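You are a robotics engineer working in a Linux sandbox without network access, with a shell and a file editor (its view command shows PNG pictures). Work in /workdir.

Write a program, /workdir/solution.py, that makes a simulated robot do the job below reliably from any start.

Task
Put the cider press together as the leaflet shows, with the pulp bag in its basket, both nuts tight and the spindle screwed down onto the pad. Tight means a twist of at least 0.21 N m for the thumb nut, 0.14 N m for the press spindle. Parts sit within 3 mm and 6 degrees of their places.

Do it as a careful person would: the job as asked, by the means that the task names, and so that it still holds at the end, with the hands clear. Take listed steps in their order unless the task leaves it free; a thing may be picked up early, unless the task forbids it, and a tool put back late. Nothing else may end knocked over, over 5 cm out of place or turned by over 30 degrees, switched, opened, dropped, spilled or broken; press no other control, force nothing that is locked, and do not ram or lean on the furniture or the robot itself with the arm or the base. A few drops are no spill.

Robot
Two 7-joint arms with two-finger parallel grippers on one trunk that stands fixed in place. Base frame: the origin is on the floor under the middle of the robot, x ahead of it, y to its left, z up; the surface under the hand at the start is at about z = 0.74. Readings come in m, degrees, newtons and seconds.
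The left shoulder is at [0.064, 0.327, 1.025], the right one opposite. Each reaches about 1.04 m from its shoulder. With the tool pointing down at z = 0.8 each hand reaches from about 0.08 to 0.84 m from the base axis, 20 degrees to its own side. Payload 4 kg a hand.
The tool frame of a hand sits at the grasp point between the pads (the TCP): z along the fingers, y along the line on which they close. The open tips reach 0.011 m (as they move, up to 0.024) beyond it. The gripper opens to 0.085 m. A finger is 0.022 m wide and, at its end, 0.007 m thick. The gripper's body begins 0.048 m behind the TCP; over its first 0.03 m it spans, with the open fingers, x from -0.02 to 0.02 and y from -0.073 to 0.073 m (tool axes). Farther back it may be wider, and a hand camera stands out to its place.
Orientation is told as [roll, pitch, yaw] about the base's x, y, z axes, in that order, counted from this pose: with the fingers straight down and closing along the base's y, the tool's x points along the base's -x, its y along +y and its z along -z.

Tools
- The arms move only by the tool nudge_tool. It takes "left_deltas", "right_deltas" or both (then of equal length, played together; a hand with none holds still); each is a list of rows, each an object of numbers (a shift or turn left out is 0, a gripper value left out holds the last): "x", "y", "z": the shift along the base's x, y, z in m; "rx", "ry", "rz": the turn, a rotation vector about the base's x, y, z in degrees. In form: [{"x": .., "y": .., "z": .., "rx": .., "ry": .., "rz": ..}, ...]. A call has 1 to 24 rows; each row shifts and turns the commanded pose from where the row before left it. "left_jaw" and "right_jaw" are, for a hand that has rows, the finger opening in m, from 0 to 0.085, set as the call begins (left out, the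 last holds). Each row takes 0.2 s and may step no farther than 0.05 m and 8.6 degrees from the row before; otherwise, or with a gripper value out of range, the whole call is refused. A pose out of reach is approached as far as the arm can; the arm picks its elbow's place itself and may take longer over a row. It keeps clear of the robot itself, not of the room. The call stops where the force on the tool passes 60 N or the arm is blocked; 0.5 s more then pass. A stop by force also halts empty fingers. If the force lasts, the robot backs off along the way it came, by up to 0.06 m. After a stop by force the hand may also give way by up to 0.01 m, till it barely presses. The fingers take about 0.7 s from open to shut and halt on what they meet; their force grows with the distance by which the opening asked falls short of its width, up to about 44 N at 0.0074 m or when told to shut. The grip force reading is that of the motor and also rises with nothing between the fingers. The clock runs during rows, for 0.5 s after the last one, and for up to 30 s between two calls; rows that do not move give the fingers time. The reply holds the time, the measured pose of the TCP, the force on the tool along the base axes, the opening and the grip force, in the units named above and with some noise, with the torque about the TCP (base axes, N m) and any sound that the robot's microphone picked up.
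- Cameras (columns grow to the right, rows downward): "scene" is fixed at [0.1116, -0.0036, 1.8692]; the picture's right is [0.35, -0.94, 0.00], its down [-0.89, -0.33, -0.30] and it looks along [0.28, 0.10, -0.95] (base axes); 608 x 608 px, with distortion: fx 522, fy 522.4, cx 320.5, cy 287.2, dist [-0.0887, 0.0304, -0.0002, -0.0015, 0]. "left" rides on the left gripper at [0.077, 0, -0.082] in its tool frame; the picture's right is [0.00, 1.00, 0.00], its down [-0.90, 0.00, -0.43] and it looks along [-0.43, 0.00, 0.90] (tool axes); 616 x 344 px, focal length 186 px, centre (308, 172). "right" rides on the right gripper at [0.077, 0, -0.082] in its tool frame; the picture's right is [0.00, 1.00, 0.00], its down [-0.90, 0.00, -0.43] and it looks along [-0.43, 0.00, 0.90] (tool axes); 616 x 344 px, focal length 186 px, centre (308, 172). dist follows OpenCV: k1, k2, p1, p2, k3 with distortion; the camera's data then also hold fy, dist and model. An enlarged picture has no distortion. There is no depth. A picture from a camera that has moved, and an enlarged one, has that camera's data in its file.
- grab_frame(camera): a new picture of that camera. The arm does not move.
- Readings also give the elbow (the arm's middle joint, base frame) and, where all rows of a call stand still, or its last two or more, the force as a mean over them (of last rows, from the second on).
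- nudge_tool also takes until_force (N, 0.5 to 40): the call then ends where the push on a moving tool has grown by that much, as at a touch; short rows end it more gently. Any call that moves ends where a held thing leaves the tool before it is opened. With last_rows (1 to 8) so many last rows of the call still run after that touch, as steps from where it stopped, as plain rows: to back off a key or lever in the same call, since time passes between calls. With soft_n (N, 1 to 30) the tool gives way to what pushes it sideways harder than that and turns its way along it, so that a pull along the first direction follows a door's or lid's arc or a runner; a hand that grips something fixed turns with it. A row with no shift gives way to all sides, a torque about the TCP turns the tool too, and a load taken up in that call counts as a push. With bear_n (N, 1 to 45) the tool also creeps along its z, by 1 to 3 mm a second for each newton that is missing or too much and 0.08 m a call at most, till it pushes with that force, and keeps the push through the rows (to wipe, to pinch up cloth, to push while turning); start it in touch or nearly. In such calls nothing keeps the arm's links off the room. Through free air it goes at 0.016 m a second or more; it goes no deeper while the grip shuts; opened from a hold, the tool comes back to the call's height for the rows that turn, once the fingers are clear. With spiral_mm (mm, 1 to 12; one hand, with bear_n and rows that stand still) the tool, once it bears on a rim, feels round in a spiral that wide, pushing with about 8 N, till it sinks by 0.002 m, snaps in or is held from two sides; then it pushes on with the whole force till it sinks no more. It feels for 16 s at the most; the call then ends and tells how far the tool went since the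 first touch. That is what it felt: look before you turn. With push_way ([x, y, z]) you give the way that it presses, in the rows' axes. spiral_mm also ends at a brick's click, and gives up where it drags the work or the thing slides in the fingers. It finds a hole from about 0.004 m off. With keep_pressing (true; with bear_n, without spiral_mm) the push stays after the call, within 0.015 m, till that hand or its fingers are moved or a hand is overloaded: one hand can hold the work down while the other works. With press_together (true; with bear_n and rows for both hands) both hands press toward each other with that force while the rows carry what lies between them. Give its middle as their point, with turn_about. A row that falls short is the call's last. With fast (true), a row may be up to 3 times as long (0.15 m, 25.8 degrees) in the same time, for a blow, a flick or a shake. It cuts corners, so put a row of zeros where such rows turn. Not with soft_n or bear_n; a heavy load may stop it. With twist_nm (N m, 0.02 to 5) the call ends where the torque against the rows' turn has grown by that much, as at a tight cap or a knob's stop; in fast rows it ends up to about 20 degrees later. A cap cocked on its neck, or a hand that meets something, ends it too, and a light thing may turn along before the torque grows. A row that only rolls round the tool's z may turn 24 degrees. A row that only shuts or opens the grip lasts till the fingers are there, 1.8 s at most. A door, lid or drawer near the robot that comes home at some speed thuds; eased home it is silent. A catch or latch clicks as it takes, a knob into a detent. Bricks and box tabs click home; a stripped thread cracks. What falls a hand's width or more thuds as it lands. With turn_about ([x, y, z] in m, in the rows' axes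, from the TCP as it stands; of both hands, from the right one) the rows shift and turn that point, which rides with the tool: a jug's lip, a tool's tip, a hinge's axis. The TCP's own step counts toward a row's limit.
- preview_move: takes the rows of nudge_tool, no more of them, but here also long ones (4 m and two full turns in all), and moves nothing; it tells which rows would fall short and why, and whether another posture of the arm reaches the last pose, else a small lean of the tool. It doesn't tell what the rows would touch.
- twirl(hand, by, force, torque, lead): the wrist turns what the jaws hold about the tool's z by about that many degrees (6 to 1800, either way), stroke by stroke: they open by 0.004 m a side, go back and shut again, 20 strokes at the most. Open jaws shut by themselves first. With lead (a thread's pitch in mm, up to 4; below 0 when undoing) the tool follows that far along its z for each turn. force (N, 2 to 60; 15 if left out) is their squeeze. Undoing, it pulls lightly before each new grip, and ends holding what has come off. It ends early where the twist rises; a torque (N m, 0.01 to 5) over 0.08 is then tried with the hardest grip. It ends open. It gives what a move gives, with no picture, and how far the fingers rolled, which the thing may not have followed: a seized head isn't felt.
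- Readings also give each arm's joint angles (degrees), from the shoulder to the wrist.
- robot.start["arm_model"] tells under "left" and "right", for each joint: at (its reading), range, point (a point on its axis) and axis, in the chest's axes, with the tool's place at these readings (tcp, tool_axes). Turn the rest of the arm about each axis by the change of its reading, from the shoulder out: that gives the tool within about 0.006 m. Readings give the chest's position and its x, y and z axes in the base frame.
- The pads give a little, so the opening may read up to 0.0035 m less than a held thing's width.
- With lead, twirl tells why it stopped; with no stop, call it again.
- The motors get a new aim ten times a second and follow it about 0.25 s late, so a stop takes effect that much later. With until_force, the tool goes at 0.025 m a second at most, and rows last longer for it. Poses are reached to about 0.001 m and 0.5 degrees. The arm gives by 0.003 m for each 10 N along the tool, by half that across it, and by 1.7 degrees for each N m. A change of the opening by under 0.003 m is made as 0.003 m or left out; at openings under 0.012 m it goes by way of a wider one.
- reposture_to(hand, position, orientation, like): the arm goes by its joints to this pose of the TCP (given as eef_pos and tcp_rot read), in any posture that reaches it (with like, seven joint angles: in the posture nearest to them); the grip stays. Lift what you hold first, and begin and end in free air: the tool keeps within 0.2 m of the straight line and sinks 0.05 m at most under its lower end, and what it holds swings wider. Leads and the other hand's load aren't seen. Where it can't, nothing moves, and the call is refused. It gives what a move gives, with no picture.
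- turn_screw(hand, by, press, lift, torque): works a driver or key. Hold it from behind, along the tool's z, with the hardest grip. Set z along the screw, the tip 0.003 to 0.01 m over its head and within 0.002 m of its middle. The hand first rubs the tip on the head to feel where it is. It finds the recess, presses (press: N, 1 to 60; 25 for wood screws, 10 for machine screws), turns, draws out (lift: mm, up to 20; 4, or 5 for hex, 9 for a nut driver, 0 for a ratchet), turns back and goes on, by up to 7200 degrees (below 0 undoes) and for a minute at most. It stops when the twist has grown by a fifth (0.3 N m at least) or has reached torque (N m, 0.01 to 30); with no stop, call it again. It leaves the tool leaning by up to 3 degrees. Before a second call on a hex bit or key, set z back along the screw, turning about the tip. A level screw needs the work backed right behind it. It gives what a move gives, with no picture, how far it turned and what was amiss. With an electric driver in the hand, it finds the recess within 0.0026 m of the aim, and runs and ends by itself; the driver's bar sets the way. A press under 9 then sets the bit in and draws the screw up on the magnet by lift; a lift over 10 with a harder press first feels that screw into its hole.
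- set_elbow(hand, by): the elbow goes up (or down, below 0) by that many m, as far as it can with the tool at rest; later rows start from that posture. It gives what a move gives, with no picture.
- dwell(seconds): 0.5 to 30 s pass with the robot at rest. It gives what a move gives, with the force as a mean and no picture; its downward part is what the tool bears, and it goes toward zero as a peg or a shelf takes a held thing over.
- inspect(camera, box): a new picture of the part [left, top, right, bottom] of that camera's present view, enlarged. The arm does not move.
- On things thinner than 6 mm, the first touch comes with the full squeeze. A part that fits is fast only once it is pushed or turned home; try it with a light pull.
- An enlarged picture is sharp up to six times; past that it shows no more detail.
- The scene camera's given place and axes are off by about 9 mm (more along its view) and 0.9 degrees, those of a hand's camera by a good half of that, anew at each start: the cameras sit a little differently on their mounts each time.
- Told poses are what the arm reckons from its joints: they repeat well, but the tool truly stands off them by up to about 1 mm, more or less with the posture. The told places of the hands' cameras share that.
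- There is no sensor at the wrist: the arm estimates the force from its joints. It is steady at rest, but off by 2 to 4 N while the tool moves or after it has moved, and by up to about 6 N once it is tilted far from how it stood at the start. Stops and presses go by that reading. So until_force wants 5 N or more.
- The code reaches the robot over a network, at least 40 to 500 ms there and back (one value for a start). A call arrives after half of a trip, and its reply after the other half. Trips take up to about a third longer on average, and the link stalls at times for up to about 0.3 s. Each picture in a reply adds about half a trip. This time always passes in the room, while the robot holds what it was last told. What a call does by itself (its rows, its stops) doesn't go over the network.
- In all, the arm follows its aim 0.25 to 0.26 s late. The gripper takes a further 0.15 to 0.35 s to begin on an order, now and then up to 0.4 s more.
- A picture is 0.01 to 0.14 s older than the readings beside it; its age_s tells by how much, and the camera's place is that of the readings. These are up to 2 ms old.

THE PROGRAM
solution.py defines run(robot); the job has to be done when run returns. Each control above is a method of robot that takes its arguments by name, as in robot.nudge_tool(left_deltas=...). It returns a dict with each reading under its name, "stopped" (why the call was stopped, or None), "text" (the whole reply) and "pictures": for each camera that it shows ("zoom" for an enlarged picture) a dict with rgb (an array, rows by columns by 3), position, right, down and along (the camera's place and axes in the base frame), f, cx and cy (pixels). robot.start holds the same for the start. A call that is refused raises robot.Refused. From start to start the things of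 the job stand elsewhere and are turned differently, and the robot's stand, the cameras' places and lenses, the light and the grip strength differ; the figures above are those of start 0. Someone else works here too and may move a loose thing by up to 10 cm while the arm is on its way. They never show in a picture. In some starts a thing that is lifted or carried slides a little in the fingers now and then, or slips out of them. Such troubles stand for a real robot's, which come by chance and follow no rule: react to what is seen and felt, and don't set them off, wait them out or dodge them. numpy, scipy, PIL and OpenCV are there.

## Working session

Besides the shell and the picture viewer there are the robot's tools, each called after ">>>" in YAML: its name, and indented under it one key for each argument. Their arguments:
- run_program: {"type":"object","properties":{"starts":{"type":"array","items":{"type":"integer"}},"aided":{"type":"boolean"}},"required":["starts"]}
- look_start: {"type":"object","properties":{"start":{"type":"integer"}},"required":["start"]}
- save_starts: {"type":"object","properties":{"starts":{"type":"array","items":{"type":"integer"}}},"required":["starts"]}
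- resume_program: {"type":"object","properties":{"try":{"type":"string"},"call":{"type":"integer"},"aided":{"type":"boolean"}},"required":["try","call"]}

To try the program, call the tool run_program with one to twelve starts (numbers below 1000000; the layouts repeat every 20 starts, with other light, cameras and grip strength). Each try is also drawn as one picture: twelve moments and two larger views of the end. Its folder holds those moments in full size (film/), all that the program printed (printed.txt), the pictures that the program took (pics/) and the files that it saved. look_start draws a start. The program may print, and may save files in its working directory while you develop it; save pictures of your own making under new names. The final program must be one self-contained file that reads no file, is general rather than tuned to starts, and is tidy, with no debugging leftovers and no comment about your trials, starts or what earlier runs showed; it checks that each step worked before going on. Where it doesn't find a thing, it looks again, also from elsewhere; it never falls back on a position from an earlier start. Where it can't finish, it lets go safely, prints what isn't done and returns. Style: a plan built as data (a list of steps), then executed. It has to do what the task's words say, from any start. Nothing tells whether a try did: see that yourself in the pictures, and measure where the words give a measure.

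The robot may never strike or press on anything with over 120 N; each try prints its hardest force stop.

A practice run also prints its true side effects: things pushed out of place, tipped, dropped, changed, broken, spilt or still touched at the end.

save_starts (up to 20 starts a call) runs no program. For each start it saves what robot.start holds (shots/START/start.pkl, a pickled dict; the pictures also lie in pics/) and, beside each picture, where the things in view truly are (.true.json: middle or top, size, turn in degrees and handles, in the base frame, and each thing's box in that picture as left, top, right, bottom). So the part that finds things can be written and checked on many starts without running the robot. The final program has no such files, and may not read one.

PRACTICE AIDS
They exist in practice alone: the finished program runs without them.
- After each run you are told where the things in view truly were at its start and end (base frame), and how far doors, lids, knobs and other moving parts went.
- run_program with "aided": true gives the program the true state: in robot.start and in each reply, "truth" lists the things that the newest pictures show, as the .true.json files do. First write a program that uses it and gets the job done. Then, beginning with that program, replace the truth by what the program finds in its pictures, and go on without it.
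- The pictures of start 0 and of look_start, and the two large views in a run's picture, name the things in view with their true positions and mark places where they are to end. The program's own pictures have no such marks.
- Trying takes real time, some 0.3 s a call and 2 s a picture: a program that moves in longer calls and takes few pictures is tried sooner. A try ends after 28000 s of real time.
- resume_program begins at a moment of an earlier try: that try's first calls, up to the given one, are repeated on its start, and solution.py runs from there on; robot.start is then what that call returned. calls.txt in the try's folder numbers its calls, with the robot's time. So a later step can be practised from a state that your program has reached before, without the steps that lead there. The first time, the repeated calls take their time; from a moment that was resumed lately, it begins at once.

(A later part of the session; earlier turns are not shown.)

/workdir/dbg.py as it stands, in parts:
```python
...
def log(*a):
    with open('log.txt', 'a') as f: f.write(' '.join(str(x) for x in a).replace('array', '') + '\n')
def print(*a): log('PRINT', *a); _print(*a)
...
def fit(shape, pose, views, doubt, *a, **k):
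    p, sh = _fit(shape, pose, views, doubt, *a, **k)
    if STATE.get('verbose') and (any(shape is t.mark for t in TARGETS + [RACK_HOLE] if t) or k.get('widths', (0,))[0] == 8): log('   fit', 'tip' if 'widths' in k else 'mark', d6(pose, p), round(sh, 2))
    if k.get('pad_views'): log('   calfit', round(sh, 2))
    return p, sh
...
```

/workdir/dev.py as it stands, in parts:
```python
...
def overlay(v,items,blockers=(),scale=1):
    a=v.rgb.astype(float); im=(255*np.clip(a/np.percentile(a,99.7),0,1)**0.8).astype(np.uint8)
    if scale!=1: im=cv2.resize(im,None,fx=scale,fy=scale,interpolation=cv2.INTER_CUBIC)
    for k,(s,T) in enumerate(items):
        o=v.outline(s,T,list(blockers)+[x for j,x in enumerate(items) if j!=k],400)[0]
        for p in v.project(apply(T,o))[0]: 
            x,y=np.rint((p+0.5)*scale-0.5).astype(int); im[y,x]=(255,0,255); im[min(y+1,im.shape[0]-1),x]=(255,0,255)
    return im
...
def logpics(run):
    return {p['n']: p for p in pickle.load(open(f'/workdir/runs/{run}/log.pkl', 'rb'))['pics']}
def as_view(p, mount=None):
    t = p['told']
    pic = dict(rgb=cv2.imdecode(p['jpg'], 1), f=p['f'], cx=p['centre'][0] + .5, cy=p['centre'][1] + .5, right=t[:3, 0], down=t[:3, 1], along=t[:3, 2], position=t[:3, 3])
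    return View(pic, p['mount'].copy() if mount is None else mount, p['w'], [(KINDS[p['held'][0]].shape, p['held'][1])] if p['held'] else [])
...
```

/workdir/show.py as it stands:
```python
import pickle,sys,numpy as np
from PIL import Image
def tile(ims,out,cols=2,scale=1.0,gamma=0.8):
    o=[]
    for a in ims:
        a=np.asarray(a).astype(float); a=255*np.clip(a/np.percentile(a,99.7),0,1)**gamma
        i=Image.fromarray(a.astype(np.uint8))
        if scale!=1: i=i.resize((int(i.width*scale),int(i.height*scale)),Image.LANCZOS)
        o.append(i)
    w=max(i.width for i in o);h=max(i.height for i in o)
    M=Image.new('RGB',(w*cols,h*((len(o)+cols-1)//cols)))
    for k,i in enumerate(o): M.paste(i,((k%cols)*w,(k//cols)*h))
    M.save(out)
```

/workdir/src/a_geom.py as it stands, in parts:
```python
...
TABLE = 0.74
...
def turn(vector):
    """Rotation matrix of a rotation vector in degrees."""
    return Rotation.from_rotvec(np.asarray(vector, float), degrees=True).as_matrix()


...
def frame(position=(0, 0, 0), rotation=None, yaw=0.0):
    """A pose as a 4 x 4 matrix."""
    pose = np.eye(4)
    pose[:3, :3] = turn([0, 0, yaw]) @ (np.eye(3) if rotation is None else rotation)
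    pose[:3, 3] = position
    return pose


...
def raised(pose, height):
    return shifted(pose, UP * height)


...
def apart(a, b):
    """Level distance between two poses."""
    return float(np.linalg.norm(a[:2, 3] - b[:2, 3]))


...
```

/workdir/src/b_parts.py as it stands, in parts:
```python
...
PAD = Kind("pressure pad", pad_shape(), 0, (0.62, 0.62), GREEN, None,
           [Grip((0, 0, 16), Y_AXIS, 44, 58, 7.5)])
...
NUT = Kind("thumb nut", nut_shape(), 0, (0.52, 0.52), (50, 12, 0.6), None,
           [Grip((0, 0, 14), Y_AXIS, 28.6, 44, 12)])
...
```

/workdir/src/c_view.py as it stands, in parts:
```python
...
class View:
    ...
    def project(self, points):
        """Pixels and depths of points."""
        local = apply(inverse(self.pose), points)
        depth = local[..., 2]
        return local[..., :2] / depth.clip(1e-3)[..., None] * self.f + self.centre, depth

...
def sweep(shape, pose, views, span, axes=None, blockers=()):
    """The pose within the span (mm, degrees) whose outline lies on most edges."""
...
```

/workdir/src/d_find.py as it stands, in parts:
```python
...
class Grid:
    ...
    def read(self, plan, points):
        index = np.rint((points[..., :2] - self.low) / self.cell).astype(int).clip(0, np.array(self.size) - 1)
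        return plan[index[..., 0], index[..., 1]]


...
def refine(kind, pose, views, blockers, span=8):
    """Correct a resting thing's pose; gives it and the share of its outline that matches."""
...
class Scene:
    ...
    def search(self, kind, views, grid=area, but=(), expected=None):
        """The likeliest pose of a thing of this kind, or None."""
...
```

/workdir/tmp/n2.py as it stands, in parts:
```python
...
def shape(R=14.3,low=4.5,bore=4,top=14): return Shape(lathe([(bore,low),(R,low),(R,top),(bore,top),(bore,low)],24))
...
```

View /workdir/tmp/o.png

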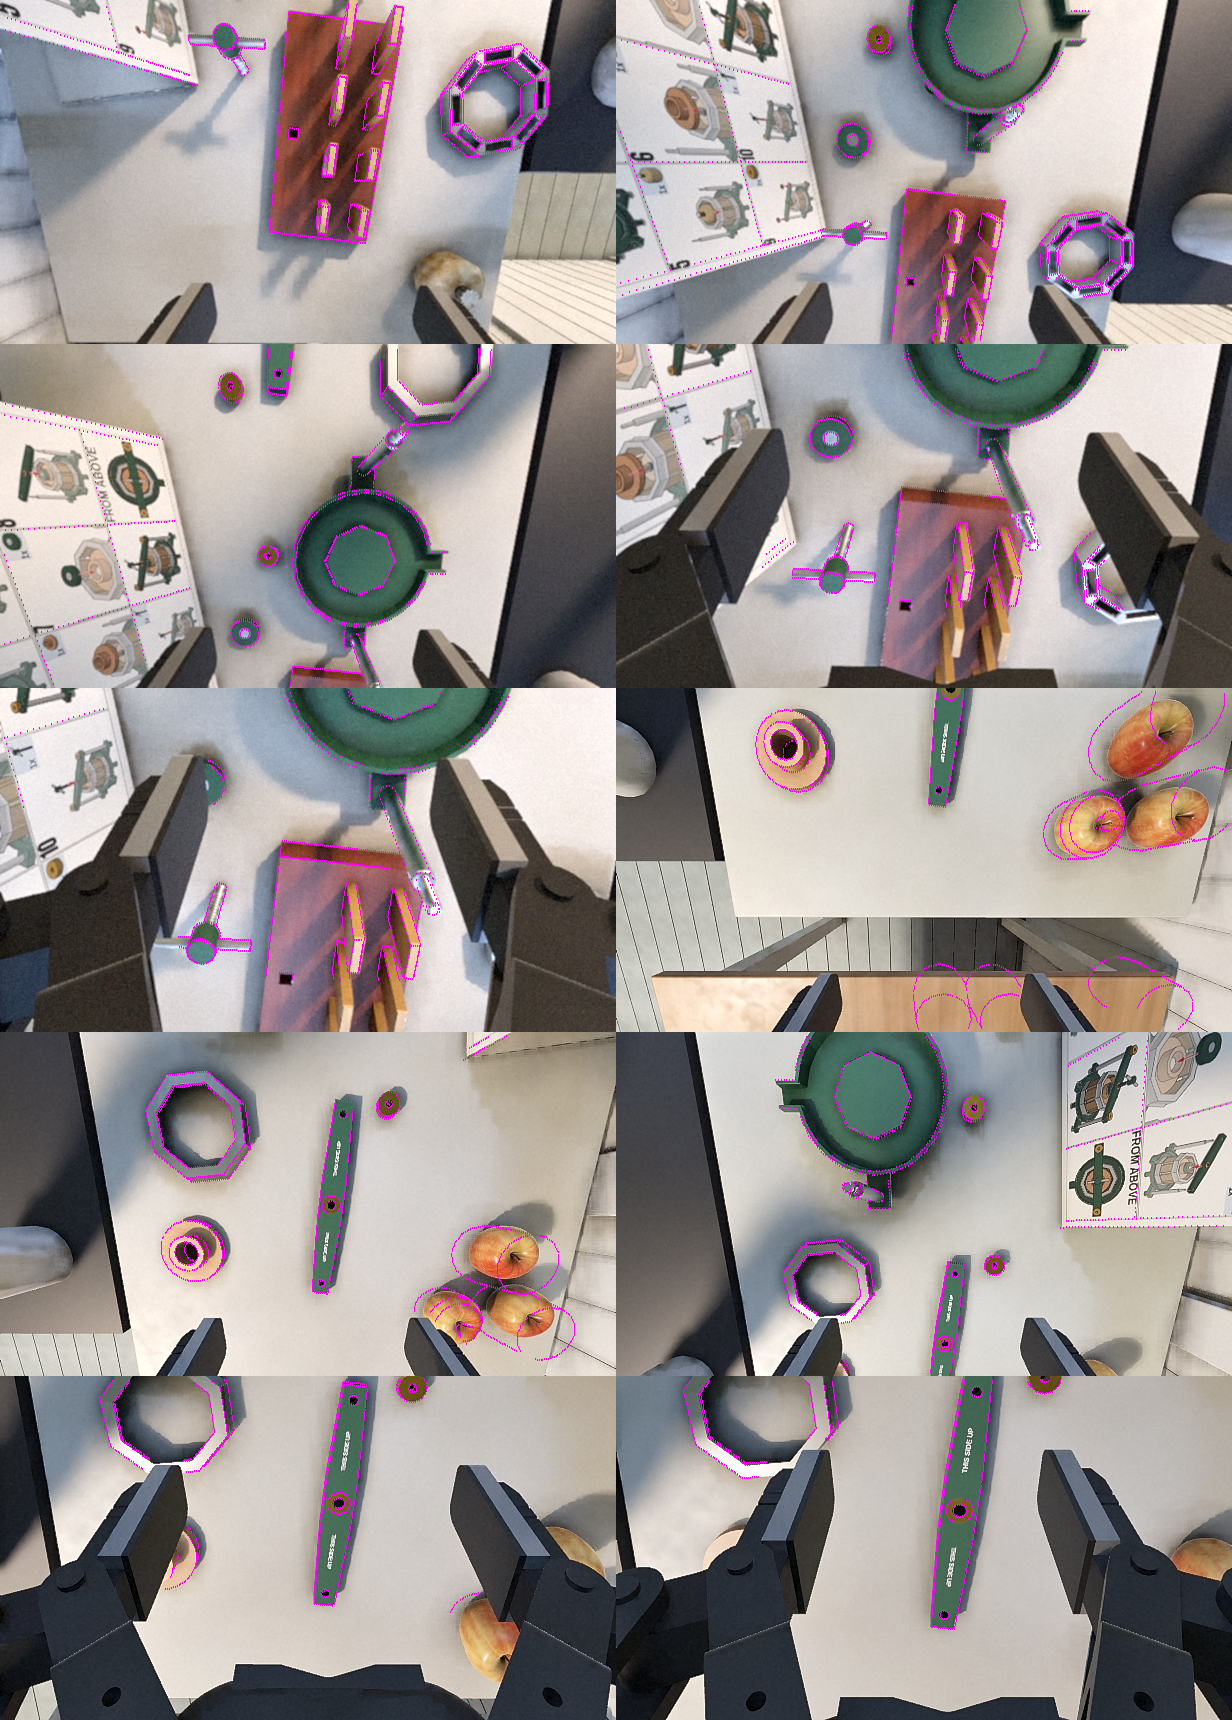

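```bash
cd /workdir && ./S 026_start20 11 150 | head -34; awk '/^STEP/{on=($2==17)} on' runs/026_start23/log.txt | grep inspec | head -6 | cut -c1-60;  awk '/^STEP/{on=($2==11)} on' runs/026_start20/log.txt | grep -E "inspec|CONFIRM" | cut -c1-30 | tr '\n' ' '
```

```text
STEP 11 put the pulp bag in the basket after call 286 cpu 45
CHOOSE pulp bag left (0, 0, 88) yaw -165 lean 0 final 0.1s
 refine pulp bag [ 1. -0.8 0. 0. 0. 0. ] 0.65
 refine pulp bag [-5. -0.8 0. 0. 0. 0. ] 0.65
LOCATE pulp bag [ 1. -0.8 0. 0. 0. 0. ] true-est [-0.1 0.2 0. ] yaw 0 tilt 0 c [0.273, 0.518, 0.784] 0.1s
HOLD 0.3s [ 2.6 0.5 0.2 0. -0. -0. ] true-est [-2.2 2.1 -0.8] yaw 0.1 tilt 3 c [0.423, 0.1, 0.93] PRIOR true-est [-1.3 -0.5 -1. ] yaw 0.1
 refine press base [ 1.2 -0.8 0. 0. 0. 0.1] 0.65
LINEUP [-2. 0.8 -0.2 -0. -0. -0.1] 0.7s
#306 l 24r[0,0,-59.1,0,0,0] uf=10 p=[424. 102.4 909.7] e=[-0.6 0. -0.8][-0.3 -0. 0.1] F=[-1 0 -2] Tz=0.07 w=19.5 q7=13
#307 l 17r[0,0,-41.9,0,0,0] uf=10 p=[423.6 102. 876.6] e=[-1. -0.4 8. ][-0.1 -0.3 0.2] F=[-1 0 -2] Tz=0.08 w=19.5 q7=10 STOP=felt
LOWER True [-0.1 -0.4 2.3]
 refine pulp bag [-2.1 -3.3 0. 0. 0. 0. ] 0.5
 fit tip [-0.3 -0. 0.1 0. 0.4 -0. ] 0.49
CONFIRM pulp bag False [-2.1 -3.3 0. 0. 0. 0. ] true-est [0.2 0.9 0. ] yaw -0.1 tilt 0 c [0.421, 0.102, 0.826]
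PRINT put the pulp bag in the basket: the pulp bag does not sit right
 refine pulp bag [-1.9 -3.4 0. 0. 0. 0. ] 0.61
 fit tip [-0. 0.2 -0. 0.3 0. 0. ] 0.62
CONFIRM pulp bag False [-1.9 -3.4 0. 0. 0. 0. ] true-est [0.3 1.1 0. ] yaw -0.1 tilt 0 c [0.421, 0.102, 0.826]
CHOOSE pulp bag left (0, 0, 88) yaw 120 lean 0 final 0.0s
 refine press base [ 0.4 0.2 -0. 0. 0. 0.1] 0.57
 refine pulp bag [-0.6 -0.1 0. 0. 0. 0. ] 0.68
LOCATE pulp bag [-0.1 -0.1 -0. 0. 0. 0.1] true-est [0.4 1. 0. ] yaw -0.2 tilt 0 c [0.421, 0.102, 0.826] 0.6s
#325 l 8r[0,0,105.3,0,0,0] p=[420.7 101. 963.9] e=[-1. -0.3 -15.4][-0.2 0.4 0. ] F=[1 -2 1] Tz=-0.09 w=0 q7=15 STOP=the held thing left the tool
PRINT put the pulp bag in the basket: the pulp bag slipped out of the fingers
 refine press base [ 0. 0.1 0. 0. 0. -0.3] 0.52
 refine pulp bag [ 2.3 -1. 0. 0. 0. 0. ] 0.6
SEEK pulp bag [0.42 0.099 0.782] -75 0 true-est [-0.2 0.5 0. ] yaw 0.1 tilt 0 c [0.42, 0.099, 0.826]
 refine pulp bag [-0.2 -4.5 0. 0. 0. 0. ] 0.64
 fit tip [ 0. 0.4 0.3 0.4 0. -0. ] 0.64
CONFIRM pulp bag False [-0.2 -4.5 0. 0. 0. 0. ] true-est [-0.3 0.5 0. ] yaw 0.1 tilt 0 c [0.42, 0.099, 0.826]
CHOOSE pulp bag left (0, 0, 88) yaw 120 lean 0 final 0.1s
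 refine press base [ 0. -0.2 0. 0. 0. 0.4] 0.55
 refine pulp bag [-0.6 0.2 0. 0. 0. 0. ] 0.64
LOCATE pulp bag [-0.5 -0. -0. 0. 0. 0.4] true-est [-0.1 0. 0. ] yaw -0.3 tilt 0 c [0.42, 0.099, 0.826] 0.6s
#486 inspec l box=[0, 0, 616, 344]
#498 inspec l box=[79, 0, 521, 247]
#500 inspec l box=[99, 0, 562, 259]
#502 inspec l box=[0, 0, 616, 344]
#511 inspec l box=[231, 168, 380, 252]
#512 inspec l box=[117, 0, 616, 278]
#289 inspec l box=[0, 0, 616,  #297 inspec l box=[142, 100, 4 #298 inspec l box=[20, 0, 616, #300 inspec l box=[142, 99, 49 #301 inspec l box=[22, 0, 616, #310 inspec l box=[185, 91, 44 CONFIRM pulp bag False [-2.1 - #314 inspec l box=[153, 31, 46 #316 inspec l box=[136, 9, 499 CONFIRM pulp bag False [-1.9 - #318 inspec l box=[0, 0, 616,  #330 inspec l box=[84, 0, 527, #332 inspec l box=[102, 0, 569 #334 inspec l box=[153, 31, 45 #336 inspec l box=[136, 7, 502 #338 inspec l box=[153, 32, 45 #340 inspec l box=[135, 5, 503 CONFIRM pulp bag False [-0.2 - #342 inspec l box=[0, 0, 616,  #351 inspec l box=[140, 99, 49 #352 inspec l box=[22, 0, 616, #354 inspec l box=[140, 99, 49 #355 inspec l box=[23, 0, 616, #364 inspec l box=[184, 93, 44 CONFIRM pulp bag True [-0.6 -0 
```

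```bash
cd /workdir && for k in "pulp bag" "pressing plate" "top hoop"; do echo $k; for f in runs/02[56]_*/log.txt; do awk -v k="CONFIRM $k" '/^HOLD/{h=$0} index($0,k)==1{print h; print $0}' $f | python3 -c "
import sys,re
L=sys.stdin.read().split('\n')
for h,c in zip(L[::2],L[1::2]):
    a=re.findall(r'\[([^]]*)\]',h); b=re.findall(r'\[([^]]*)\]',c); t=re.search(r'tilt (\d+)',h)
    f=lambda s,n=2:','.join(s.split()[:n])
    print('$f'[14:16],'d',f(a[0],3),'est',f(a[1]),'prior',f(a[-1]),'t',t[1],'conf',f(b[0]),end=' | ')
"; done; echo; done
```

```text
pulp bag
11 d 0.4,-0.,-0.9 est 0.2,-1.3 prior 0.4,-1.7 t 0 conf -0.5,0.5 | 12 d 1.2,-0.2,-1.5 est -1.1,0.7 prior -0.4,-0.3 t 0 conf -0.2,-0.2 | 13 d 0.8,0.1,0.9 est 0.6,-1.4 prior 0.9,-2.2 t 0 conf -0.9,0.3 | 15 d 0.8,-0.1,-0.7 est -1.,1.3 prior -0.5,0.7 t 0 conf -1.3,-0.3 | 16 d -1.3,0.,-0.4 est -0.2,-0.4 prior -0.8,0.7 t 0 conf 1.7,0.1 | 17 d 0.4,-0.3,-0.6 est 0.,-0.2 prior 0.5,-0.4 t 0 conf -0.3,-0.2 | 19 d 0.7,0.,0.6 est -0.5,-0.7 prior -0.2,-1.4 t 0 conf -0.1,0.4 | 20 d 2.6,0.5,0.2 est -2.2,2.1 prior -1.3,-0.5 t 3 conf -2.1,-3.3 | 20 d 2.6,0.5,0.2 est -2.2,2.1 prior -1.3,-0.5 t 3 conf -1.9,-3.4 | 20 d 2.6,0.5,0.2 est -2.2,2.1 prior -1.3,-0.5 t 3 conf -0.2,-4.5 | 20 d 1.2,0.2,2.5 est -0.7,0.6 prior -0.3,-0.5 t 0 conf -0.6,-0.2 | 22 d 0.7,0.1,0.3 est -0.5,0.3 prior -0.4,-0.4 t 0 conf -0.9,0.5 | 23 d 0.6,-0.1,0.9 est -0.8,0.6 prior -0.4,0.1 t 0 conf -0.7,-0.1 | 24 d 0.4,0.,-0.2 est -0.4,-1.8 prior -0.3,-2.2 t 0 conf -0.3,0.3 | 25 d 0.8,-0.2,-0.7 est 0.2,-1. prior 0.8,-1.6 t 1 conf -1.,0.4 | 26 d -0.1,-0.1,-0.2 est 0.5,0.8 prior 0.6,0.9 t 0 conf 0.1,-0.1 | 27 d 0.8,0.,-1.4 est -0.4,-0.3 prior 0.1,-1. t 0 conf -1.5,0.8 | 28 d -0.,-0.1,-0.7 est -0.7,0.7 prior -0.7,0.7 t 0 conf 0.,0. | 29 d 0.5,0.3,-0.1 est 0.2,0.6 prior 0.1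,-0. t 0 conf -1.6,-0.1 | 30 d -0.2,0.,-0.2 est 1.4,0.4 prior 1.3,0.6 t 0 conf -0.,0.6 | 38 d 0.8,0.2,-0.8 est 1.8,0.6 prior 2.,-0.2 t 0 conf 0.1,0.5 | 
pressing plate
11 d 0.3,-0.3,-0.1 est 1.,-0. prior 1.,0.4 t 0 conf 0.3,0.1 | 12 d 0.8,-0.2,-0.2 est 1.1,0.7 prior 1.4,1.5 t 0 conf -1.2,-0.4 | 13 d 0.1,0.1,-0.2 est 0.2,1.1 prior 0.3,1.2 t 0 conf 0.5,0.7 | 15 d -1.3,-0.,0.9 est 1.2,-0.1 prior 0.4,-1.4 t 0 conf 0.1,1. | 16 d -0.3,-0.1,0.1 est 1.6,-0.1 prior 1.4,-0.3 t 0 conf 0.3,-0.1 | 17 d -0.4,-0.1,-0.1 est -0.6,0.1 prior -1.,-0.1 t 0 conf 0.9,-0.3 | 19 d -0.6,-0.,0.2 est 0.8,2. prior 0.5,1.5 t 0 conf -0.3,0.2 | 20 d 0.2,0.,0.1 est -0.3,-0.5 prior -0.2,-0.4 t 0 conf 0.2,0.8 | 22 d -0.2,0.,-0.1 est 0.2,0.4 prior 0.2,0.2 t 0 conf -0.3,-0.6 | 23 d -0.2,0.,0.1 est -0.4,-0.1 prior -0.4,-0.4 t 0 conf -0.,0.6 | 24 d -0.1,-0.1,-0.5 est 1.2,0.3 prior 1.,0.2 t 0 conf 0.3,-0.8 | 25 d 0.4,-0.2,0.7 est 1.7,0.9 prior 1.7,1.3 t 0 conf 0.3,-0.4 | 26 d 0.,-0.,-0.1 est -0.5,0.3 prior -0.6,0.4 t 0 conf 0.1,-0.5 | 27 d 0.4,0.1,-0.4 est 0.2,-0.3 prior 0.4,0.1 t 0 conf 0.4,-0.4 | 28 d 0.4,0.,-0.4 est 1.2,0.4 prior 1.3,0.9 t 0 conf 0.2,0.3 | 29 d 0.4,-0.,0. est 0.9,1.5 prior 1.,1.9 t 0 conf -0.5,0.5 | 30 d 0.,-0.1,0.8 est -0.1,0.7 prior -0.2,0.8 t 0 conf -0.2,-0.8 | 38 d -0.4,-0.,0.1 est -0.1,0.7 prior -0.2,0.4 t 0 conf 0.4,0.9 | 
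top hoop
11 d -0.4,-0.6,-1.2 est 0.6,0.2 prior -0.3,-0.1 t 0 conf -0.3,0.7 | 12 d 0.3,0.5,-1.4 est 1.,-0.5 prior 1.6,-0.3 t 0 conf 0.2,-0.1 | 13 d 0.,-0.5,-0.7 est -0.,0.3 prior -0.6,0.3 t 0 conf 0.6,0.8 | 15 d -0.5,0.4,-0.7 est 0.3,-0.2 prior 0.5,-0.9 t 0 conf 0.7,0.3 | 16 d -0.1,-0.6,-0.4 est 0.4,0.1 prior -0.2,-0. t 0 conf -0.1,0.6 | 17 d -0.2,-0.6,-1.3 est -0.9,-0.4 prior -1.8,-0.6 t 0 conf 0.4,-0.3 | 19 d 0.3,-0.3,-0.7 est 0.8,1.3 prior 0.7,1.9 t 0 conf -0.1,0.6 | 20 d -0.4,0.5,-1.2 est 0.3,-1. prior 0.6,-1.7 t 0 conf -0.4,0.1 | 21 d -0.2,-0.4,-0.7 est -1.6,0.1 prior -2.,0.2 t 0 conf 0.5,0.5 | 22 d 0.7,-0.6,-1.2 est 0.8,-1. prior 0.6,-0.2 t 0 conf -0.6,0.4 | 23 d -0.4,0.5,-0.7 est -0.4,-0.7 prior 0.,-1.1 t 0 conf 0.5,0.1 | 24 d 0.,-0.,0. est 1.2,-0.8 prior 1.2,-0.7 t 1 conf 0.1,0.1 | 25 d 0.2,-0.5,-0. est 1.1,-0.1 prior 0.6,0.1 t 0 conf 0.5,0.2 | 26 d -0.1,-0.7,-0.6 est -1.2,-1. prior -1.8,-0.8 t 0 conf 0.9,0.6 | 27 d 0.3,-0.2,-1.3 est -0.,-0.4 prior -0.1,-0.2 t 0 conf 0.1,0.9 | 28 d 0.1,-0.3,5.7 est 1.,-1.1 prior 0.7,-0.7 t 0 conf -0.5,-0.6 | 29 d 0.4,0.3,-1.3 est 0.4,1.1 prior 0.7,1.1 t 0 conf 0.1,-0.2 | 30 d 0.1,0.6,0.4 est -0.2,0.1 prior 0.5,0.1 t 0 conf 0.1,0.5 | 38 d -0.4,-0.6,-0.3 est -0.6,-0.4 prior -1.3,-0.4 t 0 conf -1.2,0. | 
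```

```bash
cd /workdir && cat > tmp/c8.py <<'E'
from dev import *
Q=logpics('026_start23'); ims=[]
for n in (486,498,500,502):
    p=Q[n]; v=as_view(p); t=[t for t in p['truth'] if t['name']=='thumb nut'][0]
    px=v.project(np.array(t['centre']))[0]; r=v.f*0.03/v.project(np.array(t['centre']))[1]
    im=overlay(v,[]); a=(px-r).astype(int).clip(0); b=(px+r).astype(int)
    ims.append(cv2.resize(im[a[1]:b[1],a[0]:b[0]],(300,300),interpolation=cv2.INTER_CUBIC))
ims.append(cv2.resize(overlay(as_view(Q[511]),[]),(537,300)))
n=[k for k in Q if k<482 and Q[k]['held'] and Q[k]['held'][0]=='thumb nut'][0]
ims.append(cv2.resize(overlay(as_view(Q[n]),[]),(537,300)))
from PIL import Image
Image.fromarray(np.concatenate([np.concatenate(ims[:4],1),np.pad(np.concatenate(ims[4:],1),((0,0),(0,126),(0,0)))])).save('tmp/o.png')
E
./py tmp/c8.py
```

```text
(no output)
```

View /workdir/tmp/o.png

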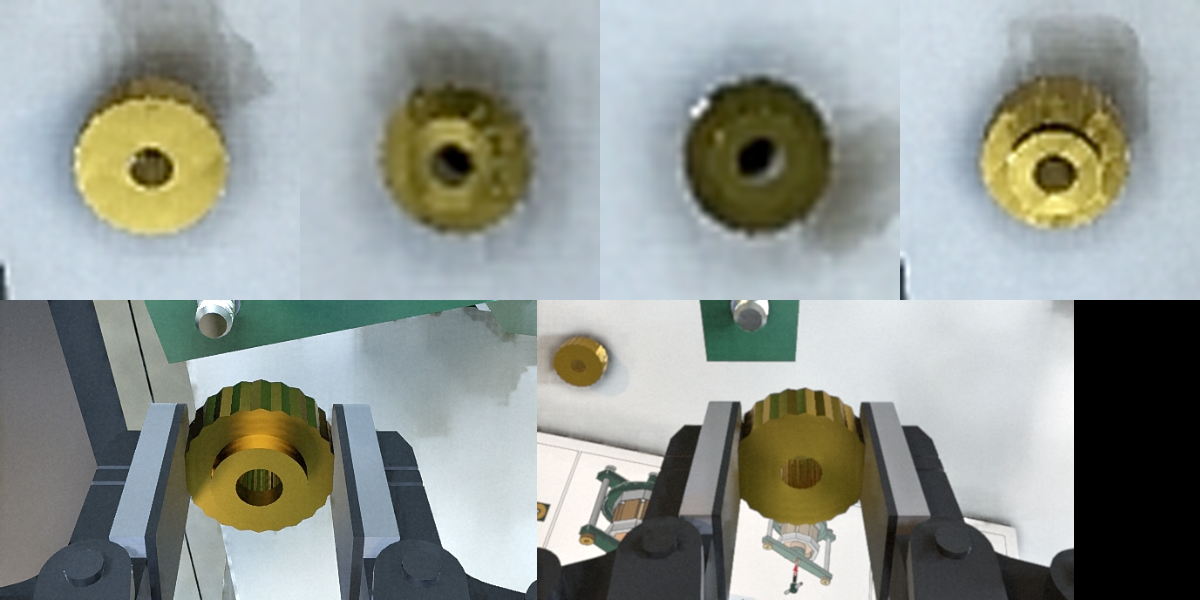

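```bash
cd /workdir && cat > tmp/c9.py <<'E'
from dev import *
import re
def flip(kind,P): return P@frame([0,0,kind.shape.high[2]],turn([180,0,0]))
def both(kind,P,V):
    a=refine(kind,P,V,(),3)[1]
    F=flip(kind,P); F=sweep(kind.shape,F,V,(3,3,0,0,0,0)); b=fit(kind.shape,F,V,(3,3,0,0,0,0))[1]
    return round(a,2),round(b,2)
Q=logpics('026_start23')
for ns in ([498,500],[502],[586]):
    ns=[min(Q,key=lambda k:abs(k-n)) for n in ns]
    t=[t for t in Q[ns[0]]['truth'] if t['name']=='thumb nut'][0]
    print(ns,t.get('tilt'),both(NUT,frame([*t['centre'][:2],TABLE]),[as_view(Q[n]) for n in ns]))
for kind in (NUT,PAD):
  R=[]
  for f in sorted(glob.glob('runs/026_*/log.txt')):
    run=f.split('/')[1]; Q=logpics(run); n=None
    for l in open(f):
        m=re.match(r'#(\d+) inspec',l)
        if m: n=int(m[1])
        if l.startswith('LOCATE '+kind.name) and not (run.endswith('23') and n>490):
            p=Q[n]; v=as_view(p); P=min([T for nm,T,h in p['things'] if nm==kind.name],key=lambda T:apart(T,v.tool))
            R.append(both(kind,P,[v]))
  print(kind.name,R)
Q=logpics('026_start23')
n=[k for k in Q if k<482 and Q[k]['held'] and Q[k]['held'][0]=='thumb nut'][0]
for k in (n,511):
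    v=as_view(Q[k]); P=v.tool@Q[k]['held'][1]
    print(k,[round(max(fit(NUT.shape,raised(X,-d/1000),[v],NUT.play)[1] for d in (0,3,6,9)),2) for X in (P,flip(NUT,P))])
E
./py tmp/c9.py
```

```text
[498, 500] 180 (0.69, 0.68)
[502] 180 (0.62, 0.75)
[586] 180 (0.55, 0.64)
thumb nut [(0.81, 0.82), (0.73, 0.8), (0.72, 0.84), (0.68, 0.78), (0.73, 0.85), (0.57, 0.7), (0.82, 0.88), (0.63, 0.77), (0.62, 0.72), (0.6, 0.73), (0.63, 0.71), (0.71, 0.78), (0.72, 0.87), (0.65, 0.77), (0.7, 0.86), (0.72, 0.85), (0.65, 0.74), (0.62, 0.74), (0.65, 0.77), (0.64, 0.78), (0.6, 0.75), (0.73, 0.82), (0.7, 0.76)]
pressure pad [(0.68, 0.53), (0.69, 0.51), (0.85, 0.49), (0.67, 0.5), (0.75, 0.45), (0.8, 0.55), (0.73, 0.44), (0.81, 0.48), (0.87, 0.53), (0.79, 0.49), (0.67, 0.46), (0.8, 0.47)]
410 [0.79, 0.36]
511 [0.7, 0.79]
```

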